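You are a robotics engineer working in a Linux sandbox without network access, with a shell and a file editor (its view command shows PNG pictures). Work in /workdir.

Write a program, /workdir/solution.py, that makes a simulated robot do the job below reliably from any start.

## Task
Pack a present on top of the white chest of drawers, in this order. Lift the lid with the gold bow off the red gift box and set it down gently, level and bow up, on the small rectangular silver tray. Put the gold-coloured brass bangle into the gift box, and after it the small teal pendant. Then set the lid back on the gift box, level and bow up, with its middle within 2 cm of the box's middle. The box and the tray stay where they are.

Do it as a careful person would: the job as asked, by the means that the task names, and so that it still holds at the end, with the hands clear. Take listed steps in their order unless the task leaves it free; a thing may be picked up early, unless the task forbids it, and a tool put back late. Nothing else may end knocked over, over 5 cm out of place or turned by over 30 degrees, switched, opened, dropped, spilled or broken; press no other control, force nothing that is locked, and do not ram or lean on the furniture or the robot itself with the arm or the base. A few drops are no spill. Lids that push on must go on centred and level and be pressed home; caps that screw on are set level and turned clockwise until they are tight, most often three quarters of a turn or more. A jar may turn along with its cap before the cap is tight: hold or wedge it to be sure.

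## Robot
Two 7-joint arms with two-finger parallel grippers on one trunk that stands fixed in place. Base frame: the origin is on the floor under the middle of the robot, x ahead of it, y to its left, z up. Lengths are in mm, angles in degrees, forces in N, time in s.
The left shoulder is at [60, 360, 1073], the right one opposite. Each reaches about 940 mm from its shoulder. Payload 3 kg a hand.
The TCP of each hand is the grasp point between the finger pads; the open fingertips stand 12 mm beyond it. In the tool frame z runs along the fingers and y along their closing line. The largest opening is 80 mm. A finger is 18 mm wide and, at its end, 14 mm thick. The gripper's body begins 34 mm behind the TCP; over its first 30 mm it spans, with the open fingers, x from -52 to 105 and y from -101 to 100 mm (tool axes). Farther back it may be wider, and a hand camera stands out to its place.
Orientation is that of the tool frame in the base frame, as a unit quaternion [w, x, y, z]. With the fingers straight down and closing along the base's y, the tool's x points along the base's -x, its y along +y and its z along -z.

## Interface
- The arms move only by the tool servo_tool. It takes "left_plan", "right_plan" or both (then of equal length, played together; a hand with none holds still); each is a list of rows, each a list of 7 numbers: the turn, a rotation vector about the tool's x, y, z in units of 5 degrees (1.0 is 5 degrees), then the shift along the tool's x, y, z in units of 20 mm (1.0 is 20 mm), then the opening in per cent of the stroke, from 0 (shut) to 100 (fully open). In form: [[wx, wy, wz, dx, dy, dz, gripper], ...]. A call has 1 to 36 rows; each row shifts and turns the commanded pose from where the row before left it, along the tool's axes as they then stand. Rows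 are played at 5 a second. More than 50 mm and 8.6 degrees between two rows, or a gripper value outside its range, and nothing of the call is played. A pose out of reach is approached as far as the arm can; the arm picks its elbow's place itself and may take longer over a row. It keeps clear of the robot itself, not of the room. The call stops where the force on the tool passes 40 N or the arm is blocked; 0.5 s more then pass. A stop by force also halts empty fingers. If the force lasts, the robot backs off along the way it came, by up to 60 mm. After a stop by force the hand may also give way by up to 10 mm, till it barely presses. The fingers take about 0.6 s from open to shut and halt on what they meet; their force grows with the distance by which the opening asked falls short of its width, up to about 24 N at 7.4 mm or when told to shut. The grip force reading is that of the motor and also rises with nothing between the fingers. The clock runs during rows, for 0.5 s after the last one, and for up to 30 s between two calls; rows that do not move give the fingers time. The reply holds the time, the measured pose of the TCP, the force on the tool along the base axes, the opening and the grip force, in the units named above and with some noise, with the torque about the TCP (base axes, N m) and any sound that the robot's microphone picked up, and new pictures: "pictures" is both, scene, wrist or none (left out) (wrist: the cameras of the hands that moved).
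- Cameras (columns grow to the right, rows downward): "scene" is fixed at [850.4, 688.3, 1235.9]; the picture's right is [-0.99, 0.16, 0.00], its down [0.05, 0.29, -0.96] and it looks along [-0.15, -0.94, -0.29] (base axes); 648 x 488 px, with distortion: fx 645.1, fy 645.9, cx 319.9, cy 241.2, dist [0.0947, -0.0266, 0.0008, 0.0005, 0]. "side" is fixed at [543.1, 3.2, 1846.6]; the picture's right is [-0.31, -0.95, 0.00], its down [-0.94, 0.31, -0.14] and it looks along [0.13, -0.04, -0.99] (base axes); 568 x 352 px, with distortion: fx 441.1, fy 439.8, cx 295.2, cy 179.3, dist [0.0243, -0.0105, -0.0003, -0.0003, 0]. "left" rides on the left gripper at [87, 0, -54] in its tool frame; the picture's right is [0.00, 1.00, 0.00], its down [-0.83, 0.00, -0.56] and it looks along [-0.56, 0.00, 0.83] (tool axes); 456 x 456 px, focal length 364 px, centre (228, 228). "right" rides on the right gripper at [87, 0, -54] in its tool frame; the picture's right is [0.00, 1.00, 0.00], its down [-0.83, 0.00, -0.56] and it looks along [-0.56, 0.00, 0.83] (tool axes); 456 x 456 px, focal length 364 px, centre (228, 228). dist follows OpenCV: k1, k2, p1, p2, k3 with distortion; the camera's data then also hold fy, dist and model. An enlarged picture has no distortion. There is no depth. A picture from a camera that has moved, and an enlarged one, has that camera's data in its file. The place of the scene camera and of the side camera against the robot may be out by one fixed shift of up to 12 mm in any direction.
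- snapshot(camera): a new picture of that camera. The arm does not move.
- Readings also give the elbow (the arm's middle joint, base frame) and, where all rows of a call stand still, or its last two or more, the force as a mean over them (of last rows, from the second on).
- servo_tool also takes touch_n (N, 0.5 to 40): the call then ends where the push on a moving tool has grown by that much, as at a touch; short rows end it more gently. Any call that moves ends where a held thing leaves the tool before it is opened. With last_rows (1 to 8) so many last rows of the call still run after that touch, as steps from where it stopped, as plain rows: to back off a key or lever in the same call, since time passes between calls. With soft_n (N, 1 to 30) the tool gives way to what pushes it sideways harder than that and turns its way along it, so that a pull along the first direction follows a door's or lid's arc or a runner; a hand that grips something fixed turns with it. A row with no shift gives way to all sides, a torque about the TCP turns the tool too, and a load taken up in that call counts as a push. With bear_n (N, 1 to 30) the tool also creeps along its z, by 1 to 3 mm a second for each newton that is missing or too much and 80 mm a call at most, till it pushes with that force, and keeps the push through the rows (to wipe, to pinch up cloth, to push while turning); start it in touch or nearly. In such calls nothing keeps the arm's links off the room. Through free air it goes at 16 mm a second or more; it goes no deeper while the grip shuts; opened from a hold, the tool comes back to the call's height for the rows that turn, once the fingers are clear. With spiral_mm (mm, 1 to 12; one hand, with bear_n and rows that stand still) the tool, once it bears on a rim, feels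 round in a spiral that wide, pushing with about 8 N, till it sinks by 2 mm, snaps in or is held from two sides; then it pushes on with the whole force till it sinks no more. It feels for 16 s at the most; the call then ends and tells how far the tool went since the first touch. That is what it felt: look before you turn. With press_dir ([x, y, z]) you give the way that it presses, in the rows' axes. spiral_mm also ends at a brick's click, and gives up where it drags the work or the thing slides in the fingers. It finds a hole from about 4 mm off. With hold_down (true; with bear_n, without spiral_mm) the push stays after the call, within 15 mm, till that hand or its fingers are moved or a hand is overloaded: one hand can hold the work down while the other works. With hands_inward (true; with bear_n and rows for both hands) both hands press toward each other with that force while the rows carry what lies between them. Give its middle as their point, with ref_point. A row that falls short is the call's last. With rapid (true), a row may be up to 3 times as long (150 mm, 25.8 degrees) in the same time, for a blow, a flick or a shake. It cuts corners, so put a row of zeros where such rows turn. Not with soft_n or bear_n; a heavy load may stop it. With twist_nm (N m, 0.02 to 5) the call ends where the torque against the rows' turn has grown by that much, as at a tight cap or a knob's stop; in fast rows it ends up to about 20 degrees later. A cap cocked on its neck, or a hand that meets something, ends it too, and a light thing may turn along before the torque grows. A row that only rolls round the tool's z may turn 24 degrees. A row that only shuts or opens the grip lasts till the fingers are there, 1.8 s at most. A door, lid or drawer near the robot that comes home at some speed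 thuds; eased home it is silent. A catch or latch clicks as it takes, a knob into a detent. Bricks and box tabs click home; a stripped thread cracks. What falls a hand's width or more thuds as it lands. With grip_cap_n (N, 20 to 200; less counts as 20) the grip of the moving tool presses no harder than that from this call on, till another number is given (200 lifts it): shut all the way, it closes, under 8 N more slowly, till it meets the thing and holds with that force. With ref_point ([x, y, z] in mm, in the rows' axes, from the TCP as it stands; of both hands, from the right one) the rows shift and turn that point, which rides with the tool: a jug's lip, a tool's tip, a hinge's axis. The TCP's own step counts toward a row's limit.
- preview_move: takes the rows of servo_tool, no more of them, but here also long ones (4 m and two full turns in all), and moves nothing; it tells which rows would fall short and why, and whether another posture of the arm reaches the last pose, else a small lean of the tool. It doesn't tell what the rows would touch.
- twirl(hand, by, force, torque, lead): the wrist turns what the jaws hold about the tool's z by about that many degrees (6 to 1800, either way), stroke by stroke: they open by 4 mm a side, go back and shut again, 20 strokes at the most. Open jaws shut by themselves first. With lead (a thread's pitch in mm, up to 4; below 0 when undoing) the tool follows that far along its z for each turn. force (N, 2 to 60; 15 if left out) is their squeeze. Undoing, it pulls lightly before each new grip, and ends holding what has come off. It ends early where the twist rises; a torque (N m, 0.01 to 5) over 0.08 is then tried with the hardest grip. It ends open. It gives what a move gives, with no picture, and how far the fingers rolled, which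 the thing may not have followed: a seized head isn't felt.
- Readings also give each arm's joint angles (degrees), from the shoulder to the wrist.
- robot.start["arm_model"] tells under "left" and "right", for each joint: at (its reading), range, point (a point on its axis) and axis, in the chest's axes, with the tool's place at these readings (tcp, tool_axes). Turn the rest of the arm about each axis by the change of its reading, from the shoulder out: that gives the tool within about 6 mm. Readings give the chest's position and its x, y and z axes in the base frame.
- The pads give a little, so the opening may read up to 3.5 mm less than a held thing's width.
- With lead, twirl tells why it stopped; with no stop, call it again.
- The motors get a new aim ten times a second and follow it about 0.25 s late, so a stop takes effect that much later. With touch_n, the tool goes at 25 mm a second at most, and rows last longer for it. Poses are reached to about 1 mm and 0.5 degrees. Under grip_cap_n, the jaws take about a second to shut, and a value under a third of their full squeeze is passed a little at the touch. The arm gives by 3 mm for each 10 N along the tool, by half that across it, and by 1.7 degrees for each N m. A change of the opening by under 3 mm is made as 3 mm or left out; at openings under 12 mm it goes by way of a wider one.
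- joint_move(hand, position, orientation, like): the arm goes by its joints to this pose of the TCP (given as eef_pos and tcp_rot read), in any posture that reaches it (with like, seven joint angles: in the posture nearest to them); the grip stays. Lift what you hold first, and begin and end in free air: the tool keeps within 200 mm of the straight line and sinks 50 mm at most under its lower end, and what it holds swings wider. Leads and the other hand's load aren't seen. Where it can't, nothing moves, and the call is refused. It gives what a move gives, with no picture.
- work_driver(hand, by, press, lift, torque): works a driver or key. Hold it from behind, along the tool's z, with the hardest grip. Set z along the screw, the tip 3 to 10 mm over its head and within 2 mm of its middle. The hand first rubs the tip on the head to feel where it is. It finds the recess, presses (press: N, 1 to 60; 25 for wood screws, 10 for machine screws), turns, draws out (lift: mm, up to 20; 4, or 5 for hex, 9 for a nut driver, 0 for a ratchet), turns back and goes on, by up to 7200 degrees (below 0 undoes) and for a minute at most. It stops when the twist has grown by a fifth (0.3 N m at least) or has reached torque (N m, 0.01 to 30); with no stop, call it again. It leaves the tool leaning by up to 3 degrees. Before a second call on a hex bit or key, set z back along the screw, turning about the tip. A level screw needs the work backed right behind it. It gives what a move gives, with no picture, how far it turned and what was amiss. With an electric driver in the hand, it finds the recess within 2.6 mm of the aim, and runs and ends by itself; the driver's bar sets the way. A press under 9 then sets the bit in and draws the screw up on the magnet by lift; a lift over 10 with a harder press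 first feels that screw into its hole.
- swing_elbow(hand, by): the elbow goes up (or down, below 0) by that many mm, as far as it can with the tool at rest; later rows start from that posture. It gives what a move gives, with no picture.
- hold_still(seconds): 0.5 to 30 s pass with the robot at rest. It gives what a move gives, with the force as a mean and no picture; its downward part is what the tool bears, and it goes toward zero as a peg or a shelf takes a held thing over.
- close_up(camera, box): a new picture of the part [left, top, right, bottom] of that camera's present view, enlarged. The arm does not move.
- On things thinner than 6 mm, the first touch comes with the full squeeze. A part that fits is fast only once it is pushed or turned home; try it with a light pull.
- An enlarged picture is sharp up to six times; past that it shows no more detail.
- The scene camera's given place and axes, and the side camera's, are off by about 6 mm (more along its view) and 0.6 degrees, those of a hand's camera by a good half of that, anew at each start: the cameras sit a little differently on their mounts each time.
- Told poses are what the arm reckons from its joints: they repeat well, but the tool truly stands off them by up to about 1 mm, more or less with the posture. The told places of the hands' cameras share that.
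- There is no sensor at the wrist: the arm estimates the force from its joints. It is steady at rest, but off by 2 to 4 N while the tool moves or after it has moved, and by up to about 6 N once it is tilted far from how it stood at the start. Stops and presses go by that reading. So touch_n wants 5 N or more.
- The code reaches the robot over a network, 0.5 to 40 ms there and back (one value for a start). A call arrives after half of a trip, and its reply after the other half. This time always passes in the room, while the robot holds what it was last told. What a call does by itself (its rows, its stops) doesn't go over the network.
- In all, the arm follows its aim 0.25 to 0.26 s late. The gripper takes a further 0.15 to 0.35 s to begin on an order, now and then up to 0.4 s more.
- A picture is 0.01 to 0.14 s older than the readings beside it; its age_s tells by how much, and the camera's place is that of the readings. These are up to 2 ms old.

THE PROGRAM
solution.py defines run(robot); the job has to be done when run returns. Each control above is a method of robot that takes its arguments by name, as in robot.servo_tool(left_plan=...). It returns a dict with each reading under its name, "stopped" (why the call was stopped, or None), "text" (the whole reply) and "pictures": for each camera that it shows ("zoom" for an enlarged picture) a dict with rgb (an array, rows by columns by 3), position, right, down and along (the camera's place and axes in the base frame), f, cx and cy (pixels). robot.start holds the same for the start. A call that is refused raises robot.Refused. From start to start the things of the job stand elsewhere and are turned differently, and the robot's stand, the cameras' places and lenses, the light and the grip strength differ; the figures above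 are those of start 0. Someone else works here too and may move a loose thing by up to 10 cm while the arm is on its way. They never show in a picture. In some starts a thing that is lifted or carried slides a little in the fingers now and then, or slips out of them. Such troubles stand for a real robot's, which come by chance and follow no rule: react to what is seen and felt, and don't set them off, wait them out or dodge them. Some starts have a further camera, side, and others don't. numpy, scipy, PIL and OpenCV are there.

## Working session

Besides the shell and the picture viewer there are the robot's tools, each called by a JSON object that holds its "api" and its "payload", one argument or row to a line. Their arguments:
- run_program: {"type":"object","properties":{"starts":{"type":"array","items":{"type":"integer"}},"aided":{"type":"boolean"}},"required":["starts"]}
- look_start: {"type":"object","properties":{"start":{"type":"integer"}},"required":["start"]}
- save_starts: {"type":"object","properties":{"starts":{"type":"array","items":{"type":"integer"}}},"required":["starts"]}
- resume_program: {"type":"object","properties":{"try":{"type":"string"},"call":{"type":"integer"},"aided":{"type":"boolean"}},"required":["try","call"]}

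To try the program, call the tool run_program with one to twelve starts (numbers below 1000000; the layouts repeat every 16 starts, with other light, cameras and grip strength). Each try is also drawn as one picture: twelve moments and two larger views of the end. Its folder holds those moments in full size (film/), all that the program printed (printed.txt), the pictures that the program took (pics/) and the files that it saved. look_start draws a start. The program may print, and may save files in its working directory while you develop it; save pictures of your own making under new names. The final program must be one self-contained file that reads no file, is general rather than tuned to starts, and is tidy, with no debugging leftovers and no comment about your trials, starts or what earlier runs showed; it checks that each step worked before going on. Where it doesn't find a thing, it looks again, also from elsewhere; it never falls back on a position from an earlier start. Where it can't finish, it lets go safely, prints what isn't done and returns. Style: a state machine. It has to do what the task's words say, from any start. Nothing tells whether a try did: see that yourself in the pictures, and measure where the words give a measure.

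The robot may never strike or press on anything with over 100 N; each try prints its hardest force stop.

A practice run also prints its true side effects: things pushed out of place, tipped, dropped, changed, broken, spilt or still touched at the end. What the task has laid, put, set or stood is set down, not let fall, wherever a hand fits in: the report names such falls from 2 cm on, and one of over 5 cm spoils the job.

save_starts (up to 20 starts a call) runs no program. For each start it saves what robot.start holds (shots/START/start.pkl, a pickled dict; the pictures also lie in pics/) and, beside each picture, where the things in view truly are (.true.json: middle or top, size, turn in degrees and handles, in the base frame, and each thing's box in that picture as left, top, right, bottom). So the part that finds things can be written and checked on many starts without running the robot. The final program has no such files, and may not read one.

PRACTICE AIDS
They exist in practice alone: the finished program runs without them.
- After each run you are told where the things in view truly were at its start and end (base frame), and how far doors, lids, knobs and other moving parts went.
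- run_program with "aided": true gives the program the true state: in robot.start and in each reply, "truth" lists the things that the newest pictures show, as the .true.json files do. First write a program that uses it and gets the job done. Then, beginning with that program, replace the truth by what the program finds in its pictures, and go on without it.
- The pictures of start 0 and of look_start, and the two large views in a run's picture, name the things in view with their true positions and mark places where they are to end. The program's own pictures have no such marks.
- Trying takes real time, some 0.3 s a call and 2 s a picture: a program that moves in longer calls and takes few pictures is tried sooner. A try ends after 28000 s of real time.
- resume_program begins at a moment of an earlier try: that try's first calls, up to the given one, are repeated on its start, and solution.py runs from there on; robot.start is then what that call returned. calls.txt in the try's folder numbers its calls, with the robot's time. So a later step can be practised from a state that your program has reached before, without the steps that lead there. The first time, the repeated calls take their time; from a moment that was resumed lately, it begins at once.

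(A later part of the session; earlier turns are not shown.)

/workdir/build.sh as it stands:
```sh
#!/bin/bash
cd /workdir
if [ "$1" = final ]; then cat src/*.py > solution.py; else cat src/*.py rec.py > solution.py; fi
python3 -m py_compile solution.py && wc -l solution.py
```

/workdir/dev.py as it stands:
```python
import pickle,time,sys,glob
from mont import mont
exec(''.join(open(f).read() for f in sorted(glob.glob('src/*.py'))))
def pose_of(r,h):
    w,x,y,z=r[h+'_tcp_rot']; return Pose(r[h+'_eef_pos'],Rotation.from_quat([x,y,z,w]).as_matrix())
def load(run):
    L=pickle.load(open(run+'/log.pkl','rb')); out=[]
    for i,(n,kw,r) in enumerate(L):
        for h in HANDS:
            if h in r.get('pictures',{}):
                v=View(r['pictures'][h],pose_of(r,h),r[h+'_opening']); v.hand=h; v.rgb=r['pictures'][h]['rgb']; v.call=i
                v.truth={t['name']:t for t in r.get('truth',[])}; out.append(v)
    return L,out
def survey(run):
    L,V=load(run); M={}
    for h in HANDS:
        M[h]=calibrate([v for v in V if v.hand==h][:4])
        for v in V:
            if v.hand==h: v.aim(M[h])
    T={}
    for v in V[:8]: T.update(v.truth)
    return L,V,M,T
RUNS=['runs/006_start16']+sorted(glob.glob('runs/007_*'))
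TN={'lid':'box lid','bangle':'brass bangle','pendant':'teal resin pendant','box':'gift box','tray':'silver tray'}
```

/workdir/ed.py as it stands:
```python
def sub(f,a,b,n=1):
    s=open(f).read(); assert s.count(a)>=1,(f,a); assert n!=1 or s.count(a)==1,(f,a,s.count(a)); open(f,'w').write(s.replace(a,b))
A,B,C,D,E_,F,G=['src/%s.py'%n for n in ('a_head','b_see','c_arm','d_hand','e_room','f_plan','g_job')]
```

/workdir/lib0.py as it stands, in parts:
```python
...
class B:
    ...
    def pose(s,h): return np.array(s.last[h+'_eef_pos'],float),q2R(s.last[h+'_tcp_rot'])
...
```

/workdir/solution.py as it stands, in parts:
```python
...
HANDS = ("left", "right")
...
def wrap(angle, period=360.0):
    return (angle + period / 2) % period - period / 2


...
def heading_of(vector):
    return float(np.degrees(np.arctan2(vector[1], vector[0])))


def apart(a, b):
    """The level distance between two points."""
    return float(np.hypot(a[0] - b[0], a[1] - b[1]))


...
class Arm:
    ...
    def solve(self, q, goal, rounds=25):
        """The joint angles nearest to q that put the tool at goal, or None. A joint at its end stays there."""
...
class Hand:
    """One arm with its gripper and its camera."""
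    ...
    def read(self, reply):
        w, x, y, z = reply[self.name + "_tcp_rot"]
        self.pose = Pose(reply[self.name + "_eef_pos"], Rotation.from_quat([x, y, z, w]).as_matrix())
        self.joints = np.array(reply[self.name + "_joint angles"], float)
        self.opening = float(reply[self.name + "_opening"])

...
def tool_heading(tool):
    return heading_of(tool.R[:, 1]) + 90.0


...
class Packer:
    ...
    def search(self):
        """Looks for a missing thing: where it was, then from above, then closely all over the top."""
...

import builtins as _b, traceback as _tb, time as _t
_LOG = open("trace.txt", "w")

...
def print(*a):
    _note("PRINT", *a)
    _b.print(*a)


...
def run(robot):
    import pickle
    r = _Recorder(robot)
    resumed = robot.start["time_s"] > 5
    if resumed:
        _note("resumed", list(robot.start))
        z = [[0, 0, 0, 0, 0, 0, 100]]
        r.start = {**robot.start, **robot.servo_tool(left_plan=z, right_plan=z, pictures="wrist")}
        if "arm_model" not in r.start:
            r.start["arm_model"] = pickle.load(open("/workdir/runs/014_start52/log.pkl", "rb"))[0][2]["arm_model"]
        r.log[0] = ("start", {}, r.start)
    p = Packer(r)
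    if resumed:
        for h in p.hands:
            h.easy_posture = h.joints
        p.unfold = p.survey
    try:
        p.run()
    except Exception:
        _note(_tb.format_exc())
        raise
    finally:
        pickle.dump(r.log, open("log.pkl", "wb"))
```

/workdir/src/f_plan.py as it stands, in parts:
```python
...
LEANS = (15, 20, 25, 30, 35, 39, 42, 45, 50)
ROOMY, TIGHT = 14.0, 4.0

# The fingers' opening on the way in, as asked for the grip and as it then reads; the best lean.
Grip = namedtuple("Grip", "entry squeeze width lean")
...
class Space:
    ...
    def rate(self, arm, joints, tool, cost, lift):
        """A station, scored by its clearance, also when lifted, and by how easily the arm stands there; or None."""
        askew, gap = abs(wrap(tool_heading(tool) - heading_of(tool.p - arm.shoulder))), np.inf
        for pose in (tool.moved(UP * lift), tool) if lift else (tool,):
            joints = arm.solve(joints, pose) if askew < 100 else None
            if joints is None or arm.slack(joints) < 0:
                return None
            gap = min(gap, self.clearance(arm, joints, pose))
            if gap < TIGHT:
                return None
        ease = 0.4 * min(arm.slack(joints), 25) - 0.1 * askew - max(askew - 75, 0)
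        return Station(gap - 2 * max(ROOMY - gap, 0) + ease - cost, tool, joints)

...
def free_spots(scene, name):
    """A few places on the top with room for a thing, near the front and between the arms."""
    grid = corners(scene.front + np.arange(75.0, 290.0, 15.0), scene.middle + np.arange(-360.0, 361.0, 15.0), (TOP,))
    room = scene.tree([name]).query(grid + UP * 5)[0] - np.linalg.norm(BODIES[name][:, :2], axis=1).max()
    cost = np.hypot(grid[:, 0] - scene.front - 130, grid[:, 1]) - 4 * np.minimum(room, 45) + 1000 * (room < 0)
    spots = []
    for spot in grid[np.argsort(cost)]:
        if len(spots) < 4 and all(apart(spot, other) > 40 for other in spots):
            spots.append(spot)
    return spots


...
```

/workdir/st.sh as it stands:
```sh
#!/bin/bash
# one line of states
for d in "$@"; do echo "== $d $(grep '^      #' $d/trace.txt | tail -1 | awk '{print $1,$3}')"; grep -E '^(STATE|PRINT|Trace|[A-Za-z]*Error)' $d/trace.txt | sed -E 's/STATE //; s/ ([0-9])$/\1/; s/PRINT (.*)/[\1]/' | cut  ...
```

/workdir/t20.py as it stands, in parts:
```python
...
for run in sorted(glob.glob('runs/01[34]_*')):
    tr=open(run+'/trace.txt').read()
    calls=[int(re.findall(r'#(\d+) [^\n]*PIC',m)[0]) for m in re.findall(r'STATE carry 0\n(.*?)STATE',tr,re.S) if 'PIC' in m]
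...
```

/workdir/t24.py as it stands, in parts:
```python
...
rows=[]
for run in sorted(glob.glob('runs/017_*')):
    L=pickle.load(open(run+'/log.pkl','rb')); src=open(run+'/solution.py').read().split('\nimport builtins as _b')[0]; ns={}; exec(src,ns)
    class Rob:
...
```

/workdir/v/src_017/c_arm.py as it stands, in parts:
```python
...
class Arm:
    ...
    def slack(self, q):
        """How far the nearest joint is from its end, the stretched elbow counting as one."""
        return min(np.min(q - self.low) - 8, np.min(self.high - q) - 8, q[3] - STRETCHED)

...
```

```bash
cd /workdir && cat > t26.py <<'EOF'
import glob,re,pickle,numpy as np
src=open('solution.py').read().split('\nimport builtins as _b')[0]; ns={}; exec(src,ns); globals().update(ns)
out=[]
for run in sorted(glob.glob('runs/017_*')+glob.glob('runs/02[01]_*')):
    L=pickle.load(open(run+'/log.pkl','rb')); T=open(run+'/trace.txt').read().split('\n')
    H={n:Hand(type('R',(),{'start':L[0][2]}),n) for n in HANDS}
    easy={n:np.array(L[4][2][n+'_joint angles']) for n in HANDS}
    for i,l in enumerate(T):
        if l.startswith('STATE grasp'):
            m=re.search(r'#(\d+) (\w)',T[i+2]); k=int(m[1]); h=H['left' if m[2]=='l' else 'right']; h.read(L[k][2])
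            q=h.arm.solve(easy[h.name],h.pose)
            nxt=[x.split()[1] for x in T[i+1:] if x.startswith('STATE')][:2]
            out.append((q[5] if q is not None else -99,run[-6:].replace('art',''),l[-1],m[2],180-h.pose.tilt,apart(h.pose.p,h.arm.shoulder),wrap(tool_heading(h.pose)-heading_of(h.pose.p-h.arm.shoulder)),q,h.joints,nxt[-1]))
out.sort(key=lambda o:o[0]); print(len(out))
for o in out[:32]: print(o[1],o[2],o[3],'lean %.0f d %.0f ask %.0f'%o[4:7],None if o[7] is None else o[7].round().astype(int).tolist(),o[8].round().astype(int).tolist(),o[9])
EOF
OMP_NUM_THREADS=1 python3 t26.py
```

```text
122
t98 1 r lean 45 d 624 ask -5 [37, 29, -1, 134, 12, -29, -185] [-19, 37, 48, 120, -131, 20, -70] set_aside
t98 2 r lean 45 d 621 ask 18 [-24, 36, 38, 134, -6, -23, -209] [-43, 48, 52, 114, -132, 5, -98] set_down
t65 2 r lean 35 d 579 ask 6 [-2, 22, 16, 141, 3, -17, -192] [-12, 26, 16, 119, -127, -4, -70] set_aside
t65 2 r lean 35 d 580 ask 13 [-19, 25, 32, 140, 6, -16, -207] [-13, 24, 23, 140, -13, -16, -189] set_down
t98 3 r lean 50 d 788 ask -4 [44, 44, -9, 100, -2, -13, -170] [-6, 59, 52, 89, -113, 24, -103] set_down
t97 2 r lean 35 d 579 ask 20 [-28, 27, 39, 140, -3, -12, -209] [-24, 27, 30, 138, -30, -13, -184] set_down
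t65 3 r lean 39 d 728 ask -4 [42, 33, -6, 112, 0, -4, -174] [43, 34, -6, 112, 1, -4, -176] set_down
t78 1 r lean 50 d 783 ask -25 [60, 54, -41, 94, -40, -4, -98] [29, 46, -2, 88, -91, 16, -72] set_aside
t65 3 r lean 39 d 728 ask -4 [43, 33, -7, 112, -2, -4, -172] [40, 33, -6, 111, -15, -4, -161] set_down
106 1 r lean 25 d 578 ask 0 [12, 19, -3, 137, 11, -1, -189] [4, 18, 2, 137, -9, -1, -173] set_down
t90 1 r lean 25 d 578 ask 0 [12, 18, -2, 137, 12, 0, -190] [6, 18, 1, 137, -2, -1, -179] set_down
108 1 r lean 25 d 586 ask -3 [31, 19, -5, 136, -2, 0, -174] [17, 20, 4, 134, -31, 1, -151] set_down
t72 1 r lean 30 d 670 ask -3 [22, 30, -4, 120, 5, 0, -181] [12, 30, 3, 119, -25, 1, -156] set_down
104 1 r lean 30 d 671 ask -3 [25, 30, -6, 120, 9, 1, -183] [14, 30, 1, 119, -22, 1, -159] set_down
t76 1 r lean 20 d 585 ask -3 [29, 19, -3, 133, 0, 8, -176] [12, 19, 12, 133, -22, 9, -159] set_down
t84 3 r lean 30 d 716 ask 4 [32, 31, 0, 110, 8, 9, -191] [18, 32, 12, 110, -15, 9, -173] set_down
t97 3 r lean 39 d 723 ask -24 [46, 33, -14, 106, -54, 10, -104] [53, 34, -21, 108, -45, 7, -110] set_down
102 3 l lean 42 d 866 ask 7 [25, 56, -12, 72, 8, 11, -175] [11, 56, 6, 70, -31, 13, -150] set_down
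t64 1 r lean 20 d 625 ask -9 [28, 24, -4, 125, -7, 12, -164] [26, 24, -2, 125, -10, 12, -161] set_down
t70 3 l lean 42 d 866 ask 10 [27, 57, -15, 71, 7, 12, -169] [10, 56, 7, 69, -36, 16, -143] set_down
t67 2 r lean 20 d 657 ask 3 [27, 28, -4, 118, 10, 14, -192] [0, 31, 21, 117, -28, 16, -164] set_down
104 3 r lean 39 d 815 ask -23 [39, 47, -13, 85, -26, 15, -129] [34, 46, -7, 84, -36, 17, -124] set_down
t72 3 r lean 39 d 816 ask -24 [38, 47, -12, 84, -29, 16, -127] [30, 46, -2, 83, -43, 20, -119] set_down
106 2 r lean 25 d 754 ask 0 [29, 41, 3, 97, -5, 17, -177] [22, 42, 10, 97, -17, 18, -169] set_down
t78 1 r lean 25 d 747 ask -8 [41, 40, -3, 99, -6, 17, -165] [26, 40, 12, 98, -29, 20, -150] set_aside
104 2 r lean 35 d 626 ask -33 [31, 25, -2, 120, -77, 17, -77] [58, 28, -32, 123, -58, 7, -87] set_down
t78 2 l lean 25 d 762 ask -2 [34, 42, -1, 95, 5, 17, -186] [18, 44, 15, 94, -23, 19, -168] set_down
t90 2 r lean 25 d 754 ask -7 [30, 41, 2, 97, -13, 18, -162] [30, 41, 2, 97, -12, 18, -163] set_down
t78 3 l lean 25 d 725 ask -5 [23, 32, -7, 105, 16, 18, -197] [1, 33, 15, 105, -14, 18, -177] set_down
t72 2 r lean 35 d 625 ask -34 [26, 25, 3, 120, -79, 19, -75] [50, 26, -23, 122, -67, 10, -81] set_down
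101 1 l lean 25 d 707 ask 26 [35, 34, -2, 106, -29, 20, -128] [29, 34, 4, 105, -36, 21, -124] set_aside
t76 2 r lean 45 d 903 ask -21 [23, 74, -23, 47, -5, 20, -142] [15, 73, -7, 46, -30, 23, -132] set_down
```

```bash
cd /workdir && grep "^      #" runs/021_start98/trace.txt | sed -n '1,22p;66,92p' | cut -c7-100 | sed -E 's/op [0-9.]+ F\[[^]]*\]//'; echo; for d in runs/017_* runs/02[01]_*; do n=$(grep -oE 'q\[-?[0-9]+, -?[0-9]+, -?[0-9]+' $d/trace.txt | sed 's/q\[//' | awk -F', ' '$2<-8 {c++} END {print c+0}'); echo -n "${d: -3}:$n "; done
```

```text
#1 l t=3 n=12 [580.2, 300.5, 1179.4]  q[5, -7, 1, 111, 0, 76, -84] 
#2 l t=6 n=12 [599.8, 379.3, 1200.3]  q[9, -13, -10, 118, -2, 60, -180] 
#3 r t=9 n=12 [579.6, -299.8, 1179.7]  q[7, -7, 0, 111, 0, 76, -84] 
#4 r t=12 n=12 [599.8, -380.0, 1199.6]  q[10, -13, -11, 118, -2, 60, -180] 
#5 l t=13 n=2 [599.8, 379.4, 1200.1]  q[9, -13, -10, 118, -2, 60, -180] 
#6 l t=14 n=4 [650.2, 448.7, 1245.7]  q[10, -15, -18, 126, 5, 24, -193] 
#7 l t=15 n=1 [650.0, 449.2, 1245.2]  q[10, -15, -18, 126, 5, 24, -193] PI
#8 l t=16 n=5 [650.4, 261.1, 1245.0]  q[7, -14, 3, 125, -15, 25, -159] 
#9 l t=17 n=1 [650.3, 260.8, 1245.0]  q[7, -14, 3, 126, -15, 25, -159] PIC
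#10 l t=18 n=5 [650.4, 69.7, 1245.4]  q[10, -2, 19, 110, -35, 36, -129] 
#11 l t=19 n=1 [650.5, 70.0, 1245.2]  q[10, -2, 19, 110, -35, 36, -129] PIC
#12 l t=22 n=11 [560.0, 450.3, 1150.2]  q[9, -26, -20, 145, -4, 25, -188] 
#13 r t=23 n=2 [600.1, -380.4, 1199.3]  q[10, -13, -11, 118, -3, 60, -180] 
#14 r t=24 n=4 [650.0, -450.4, 1245.1]  q[12, -15, -19, 126, 5, 23, -193] 
#15 r t=25 n=1 [650.4, -450.3, 1244.8]  q[11, -15, -19, 126, 5, 23, -193] PI
#16 r t=27 n=5 [651.0, -259.7, 1245.0]  q[7, -14, 2, 125, -16, 25, -158] 
#17 r t=27 n=1 [650.6, -259.6, 1245.0]  q[8, -14, 2, 125, -16, 25, -158] PIC
#18 r t=29 n=5 [650.1, -69.8, 1244.6]  q[11, -2, 18, 110, -34, 36, -130] 
#19 r t=30 n=1 [650.1, -70.1, 1244.8]  q[11, -2, 18, 110, -34, 36, -130] PI
#20 r t=32 n=11 [560.6, -450.6, 1150.0]  q[10, -26, -21, 145, -6, 24, -187] 
#21 r t=42 n=2 [560.9, -450.3, 1150.0]  q[10, -26, -21, 145, -6, 24, -187] 
#22 r t=45 n=13 [710.8, -26.1, 971.0]  q[24, 28, 3, 103, -32, 24, -131] 
#66 r t=117 n=3 [641.8, -13.2, 899.9]  q[13, 29, 16, 115, -31, 13, -154] 
#67 r t=118 n=2 [641.8, -13.4, 970.5]  q[7, 22, 24, 116, -24, 20, -160] 
#68 r t=120 n=7 [640.7, -259.6, 1089.5]  q[-7, -6, 16, 135, -15, 16, -158] 
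#69 r t=122 n=6 [560.0, -450.7, 1150.4]  q[0, -25, -10, 145, 6, 25, -196] 
#70 l t=123 n=2 [560.7, 449.9, 1149.9]  q[9, -26, -20, 144, -5, 25, -188] 
#71 l t=124 n=4 [649.6, 449.6, 1245.5]  q[16, -16, -23, 126, 1, 24, -190]
#72 l t=125 n=1 [649.8, 449.4, 1245.5]  q[16, -16, -23, 126, 1, 23, -190]
#73 l t=126 n=5 [649.8, 260.1, 1243.7]  q[12, -14, -2, 126, -18, 25, -156]
#74 l t=127 n=1 [650.0, 260.3, 1244.0]  q[12, -14, -2, 126, -18, 25, -157
#75 l t=129 n=5 [650.5, 69.8, 1245.5]  q[16, -2, 13, 110, -34, 36, -130] 
#76 l t=129 n=1 [650.2, 69.6, 1245.5]  q[16, -2, 13, 110, -34, 36, -130] P
#77 l t=132 n=11 [560.0, 450.4, 1148.9]  q[15, -26, -26, 144, -9, 26, -18
#78 r t=134 n=2 [560.5, -450.4, 1150.3]  q[-1, -24, -10, 145, 5, 25, -195] 
#79 r t=135 n=4 [650.3, -450.5, 1245.1]  q[4, -14, -12, 126, 9, 24, -195] 
#80 r t=136 n=1 [650.0, -450.4, 1244.6]  q[4, -14, -12, 126, 9, 24, -195] PI
#81 r t=137 n=5 [649.7, -260.6, 1244.5]  q[-2, -14, 11, 126, -11, 24, -162] 
#82 r t=138 n=1 [649.8, -260.1, 1244.4]  q[-2, -14, 11, 126, -11, 24, -162] 
#83 r t=139 n=5 [648.7, -69.8, 1245.2]  q[0, -3, 28, 110, -34, 36, -130] 
#84 r t=140 n=1 [649.8, -70.0, 1244.6]  q[0, -3, 28, 110, -33, 35, -130] PIC
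#85 r t=143 n=11 [559.8, -449.5, 1150.2]  q[4, -25, -14, 145, 1, 25, -192] 
#86 r t=175 n=2 [560.0, -449.8, 1150.4]  q[4, -25, -14, 145, 1, 25, -192] 
#87 r t=178 n=13 [599.3, 0.2, 968.7]  q[-83, -35, 116, 122, -30, 17, -92] 
#88 r t=179 n=2 [599.1, -0.2, 929.2]  q[-85, -40, 119, 123, -30, 12, -89] 
#89 r t=180 n=1 [599.0, -0.1, 929.4]  q[-85, -40, 119, 123, -30, 12, -89] PI
#90 r t=181 n=2 [641.0, -11.9, 929.6]  q[-96, -40, 125, 117, -28, 13, -95] 
#91 r t=182 n=1 [641.5, -12.6, 899.8]  q[-97, -44, 126, 116, -27, 10, -93] 
#92 r t=182 n=1 [641.4, -12.5, 899.9]  q[-97, -44, 126, 116, -27, 10, -93] P

t64:20 t65:30 t67:30 t70:20 t71:16 t72:16 t73:16 t76:16 t78:74 t79:16 t65:55 t78:16 t82:16 t84:16 t90:16 t91:20 100:18 101:30 102:20 103:16 104:16 105:16 106:16 107:20 108:16 t97:16 t98:135 t99:16 
```

```bash
cd /workdir && python3 - <<'EOF'
from ed import *
sub(F,'''        ease = 0.4 * min(arm.slack(joints), 25) - 0.1 * askew - max(askew - 75, 0)
''','''        # A wrist that is bent backward makes the arm wind itself up.
        ease = 0.4 * min(arm.slack(joints), 25) - 0.1 * askew - max(askew - 75, 0) - max(-joints[5], 0)
''')
sub(F,'''    """A few places on the top with room for a thing, near the front and between the arms."""''','''    """A few places on the top with room for a thing, between the arms and where any lean suits them."""''')
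sub(F,'''    cost = np.hypot(grid[:, 0] - scene.front - 130, grid[:, 1]) - 4''','''    cost = np.hypot(grid[:, 0] - EASY_REACH, grid[:, 1] / 2) - 4''')
sub(F,'''ROOMY, TIGHT = 14.0, 4.0
''','''ROOMY, TIGHT = 14.0, 4.0
EASY_REACH = 790.0
''')
EOF
./build.sh; sed -n 84,88p runs/021_start98/calls.txt | cut -c1-150; (OMP_NUM_THREADS=1 timeout 550 python3 dry.py '[0]' 2>&1 | tail -20 | cut -c1-200)
```

```text
1696 solution.py
84 140.1 s servo_tool
85 142.8 s servo_tool
86 174.8 s servo_tool
87 178.1 s servo_tool
88 179.0 s servo_tool
  File "<string>", line 1380, in set_down
TypeError: one.<locals>.lower() takes from 2 to 3 positional arguments but 4 were given

14 0 BAD  t2 h48 g21l0 l:L30/4(26) Traceback (most recent call last):
  File "/workdir/dry.py", line 84, in one
    try: P.run()
         ~~~~~^^
  File "<string>", line 1225, in run
  File "<string>", line 1380, in set_down
TypeError: one.<locals>.lower() takes from 2 to 3 positional arguments but 4 were given

15 0 BAD  t2 h48 g20l0 l:R20/3(31) Traceback (most recent call last):
  File "/workdir/dry.py", line 84, in one
    try: P.run()
         ~~~~~^^
  File "<string>", line 1225, in run
  File "<string>", line 1380, in set_down
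TypeError: one.<locals>.lower() takes from 2 to 3 positional arguments but 4 were given

0 of 16
```

```bash
cd /workdir && grep -n "def lower" dry.py && sed -i -E 's/def lower\(([^)]*)\):/def lower(\1,via=()):/' dry.py && (OMP_NUM_THREADS=1 timeout 570 python3 dry.py '[0]' 2>&1 | tail -18 | cut -c1-200)
```

```text
48:    def lower(self,goal,beyond=9): self.play(self.pose.steps_to(goal,5,2)); return beyond>0
 0 0 ok   t13 h48 g14p2 l:L35/4(16) b:R20/15(26) p:R30/-2(27) l:L39/-21(21)
 1 0 ok   t19 h48 g7b1 l:R39/3(20) bDRAG:R42/-35(11) b:R35/30(8) p:R35/-58(17) l:R39/22(26)
 2 0 ok   t10 h48 g12b1 l:R30/3(28) b:R25/-30(16) p:R30/-59(27) l:R30/34(33)
 3 0 ok   t12 h48 g15b1 l:R20/3(30) b:R20/8(26) p:R15/15(33) l:R15/36(34)
 4 0 ok   t12 h88 g14p2 l:L15/4(30) b:R15/-8(23) p:R30/-44(8) l:L15/-30(31)
 5 0 ok   t13 h48 g16b1 l:L30/4(26) b:L25/-0(28) p:L20/-40(29) l:L25/-24(35)
 6 0 ok   t31 h48 g2b1 l:L42/3(17) REPLAN bDRAG:R45/-50(11) b:R35/-15(20) p:R20/-11(35) l:L42/-10(19)
 7 0 ok   t11 h48 g8p2 l:R25/4(30) b:R20/15(30) p:R15/-59(-2) l:R25/20(35)
 8 0 ok   t17 h48 g14l0 l:R35/3(22) b:R30/15(20) p:R35/-1(18) l:R35/6(26)
 9 0 ok   t14 h72 g6b1 l:R15/4(30) b:R45/15(-4) p:R25/14(24) l:R15/41(35)
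10 0 ok   t14 h48 g17b1 l:R30/3(28) b:R25/0(30) p:R25/32(31) l:R35/24(28)
11 0 ok   t11 h48 g16b1 l:L25/4(28) b:R25/0(25) p:R15/28(37) l:L25/-14(31)
12 0 ok   t12 h48 g10p2 l:R25/3(29) b:R20/22(30) p:R45/-9(-1) l:R30/40(34)
13 0 ok   t12 h48 g19b1 l:R20/3(30) b:R20/15(29) p:R15/22(36) l:R20/34(36)
14 0 ok   t13 h48 g11b1 l:L30/4(26) b:L20/15(9) p:L25/-33(28) l:L25/-20(34)
15 0 ok   t21 h48 g13b1 l:R20/3(31) bDRAG:R35/0(23) b:R20/15(30) p:R20/-48(35) l:R20/34(36)
16 of 16
```

{"api": "resume_program", "payload": {
  "try": "runs/021_start98",
  "call": 85,
  "aided": true
}}

```text
start 98: the program ran to its end; ended at 338 s after 104 calls; force stops 0; side effects: none; picture: runs/022_start98/film.png
truly, at the start (base frame, mm): box lid middle [836.0, -25.0, 892.0], turned 180.0 degrees; silver tray top [683.0, 119.0, 864.0], turned -23.0 degrees; brass bangle middle [811.0, -250.0, 868.0], turned 14.0 degrees; gift box middle [836.0, -25.0, 876.0], turned 180.0 degrees; teal resin pendant middle [653.0, -174.0, 863.0], turned -12.0 degrees; bottom left small parts cabinet drawer middle [915.0, 145.0, 1160.0], slid to 0.0 (shut 0.0, open 125.0); middle left small parts cabinet drawer middle [915.0, 145.0, 1257.0], slid to 0.0 (shut 0.0, open 125.0); bottom second small parts cabinet drawer middle [915.0, 48.0, 1160.0], slid to 0.0 (shut 0.0, open 125.0); middle second small parts cabinet drawer middle [915.0, 48.0, 1257.0], slid to 0.0 (shut 0.0, open 125.0); silver display tray middle [683.0, 119.0, 864.0], turned -23.0 degrees; bottom third small parts cabinet drawer middle [915.0, -49.0, 1160.0], slid to 0.0 (shut 0.0, open 125.0); middle third small parts cabinet drawer middle [915.0, -49.0, 1257.0], slid to 0.0 (shut 0.0, open 125.0); kitchen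 scale tare button middle [584.0, 275.0, 879.0], slid to -0.0 (shut 0.0, open 2.0); rubber stamp middle [707.0, -250.0, 899.0], turned -90.0 degrees; ink pad middle [757.0, -370.0, 868.0], turned -90.0 degrees; kitchen scale middle [670.0, 330.0, 869.0], turned -90.0 degrees
truly, at the end (base frame, mm): box lid middle [776.0, 2.0, 886.0], turned -160.0 degrees; silver tray top [683.0, 119.0, 864.0], turned -23.0 degrees; brass bangle middle [641.0, -13.0, 868.0], turned 72.0 degrees; gift box middle [912.0, -53.0, 876.0], turned -180.0 degrees; teal resin pendant middle [653.0, -174.0, 863.0], turned -12.0 degrees; kitchen scale middle [670.0, 330.0, 869.0], turned -90.0 degrees; kitchen scale tare button middle [584.0, 275.0, 879.0], slid to -0.0 (shut 0.0, open 2.0); ink pad middle [757.0, -370.0, 868.0], turned -90.0 degrees; rubber stamp middle [707.0, -250.0, 899.0], turned -90.0 degrees; pencil middle [883.0, -374.0, 949.0], turned -29.0 degrees; pen middle [886.0, -405.0, 935.0], turned 29.0 degrees; pen middle [909.0, -418.0, 935.0], turned 91.0 degrees; marker pen middle [913.0, -373.0, 931.0], turned 17.0 degrees; pencil middle [938.0, -406.0, 949.0], turned 150.0 degrees; pen pot middle [910.0, -390.0, 909.0], turned -90.0 degrees; pen middle [935.0, -376.0, 935.0], turned -152.0 degrees
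truly, parts that move: bottom left small parts cabinet drawer slides from 0 (shut) to 125 (open) mm: 0 at the start, 0 to 0 on the way, 0 at the end; middle left small parts cabinet drawer slides from 0 (shut) to 125 (open) mm: 0 at the start, 0 to 0 on the way, 0 at the end; bottom second small parts cabinet drawer slides from 0 (shut) to 125 (open) mm: 0 at the start, 0 to 0 on the way, 0 at the end; middle second small parts cabinet drawer slides from 0 (shut) to 125 (open) mm: 0 at the start, 0 to 0 on the way, 0 at the end; bottom third small parts cabinet drawer slides from 0 (shut) to 125 (open) mm: 0 at the start, 0 to 0 on the way, 0 at the end; middle third small parts cabinet drawer slides from 0 (shut) to 125 (open) mm: 0 at the start, 0 to 0 on the way, 0 at the end; kitchen scale tare button slides from 0 (shut) to 2 (open) mm: -0 at the start, -0 to -0 on the way, -0 at the end; bottom right small parts cabinet drawer slides from 0 (shut) to 125 (open) mm: 0 at the start, 0 to 0 on the way, 0 at the end
No clear way to take the lid
No clear way to take the lid
No clear way to take the lid
Not done: the lid onto the tray; the bangle into the box; the pendant into the box; the lid onto the box
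```

```bash
cd /workdir && ls && wc -l src/*.py && ./st.sh runs/022_start98 | head -50
```

```text
__pycache__
bias.py
build.sh
dev.py
dry.py
dump.py
ed.py
ev.py
grid.py
lib0.py
lidtab.py
mont.py
pic.py
pics
probe1.py
probe2.py
probe3.py
probe4.py
probe5.py
rec.py
rec_nest.py
replay.py
runs
shots
solution.py
src
st.sh
start0
t1.py
t10.py
t11.py
t12.py
t13.py
t14.py
t15.py
t16.py
t17.py
t18.py
t19.py
t2.py
t20.py
t21.py
t22.py
t23.py
t24.py
t25.py
t26.py
t3.py
t4.py
t5.py
t6.py
t7.py
t8.py
t9.py
tr.sh
v
  126 src/a_head.py
  434 src/b_see.py
  108 src/c_arm.py
   74 src/d_hand.py
  161 src/e_room.py
  278 src/f_plan.py
  413 src/g_job.py
 1594 total
== runs/022_start98 #103 t=338
survey0 choose0 approach0 grasp0 carry0 set_aside0 survey0 choose0 [No clear way to take the lid] survey0 choose0 [No clear way to take the lid] survey0 choose0 [No clear way to take the lid] survey0 choose0 give_up0 [Not done: the lid onto the tray; the bangle into the box; the pendant into the box; the lid onto the box] 
```

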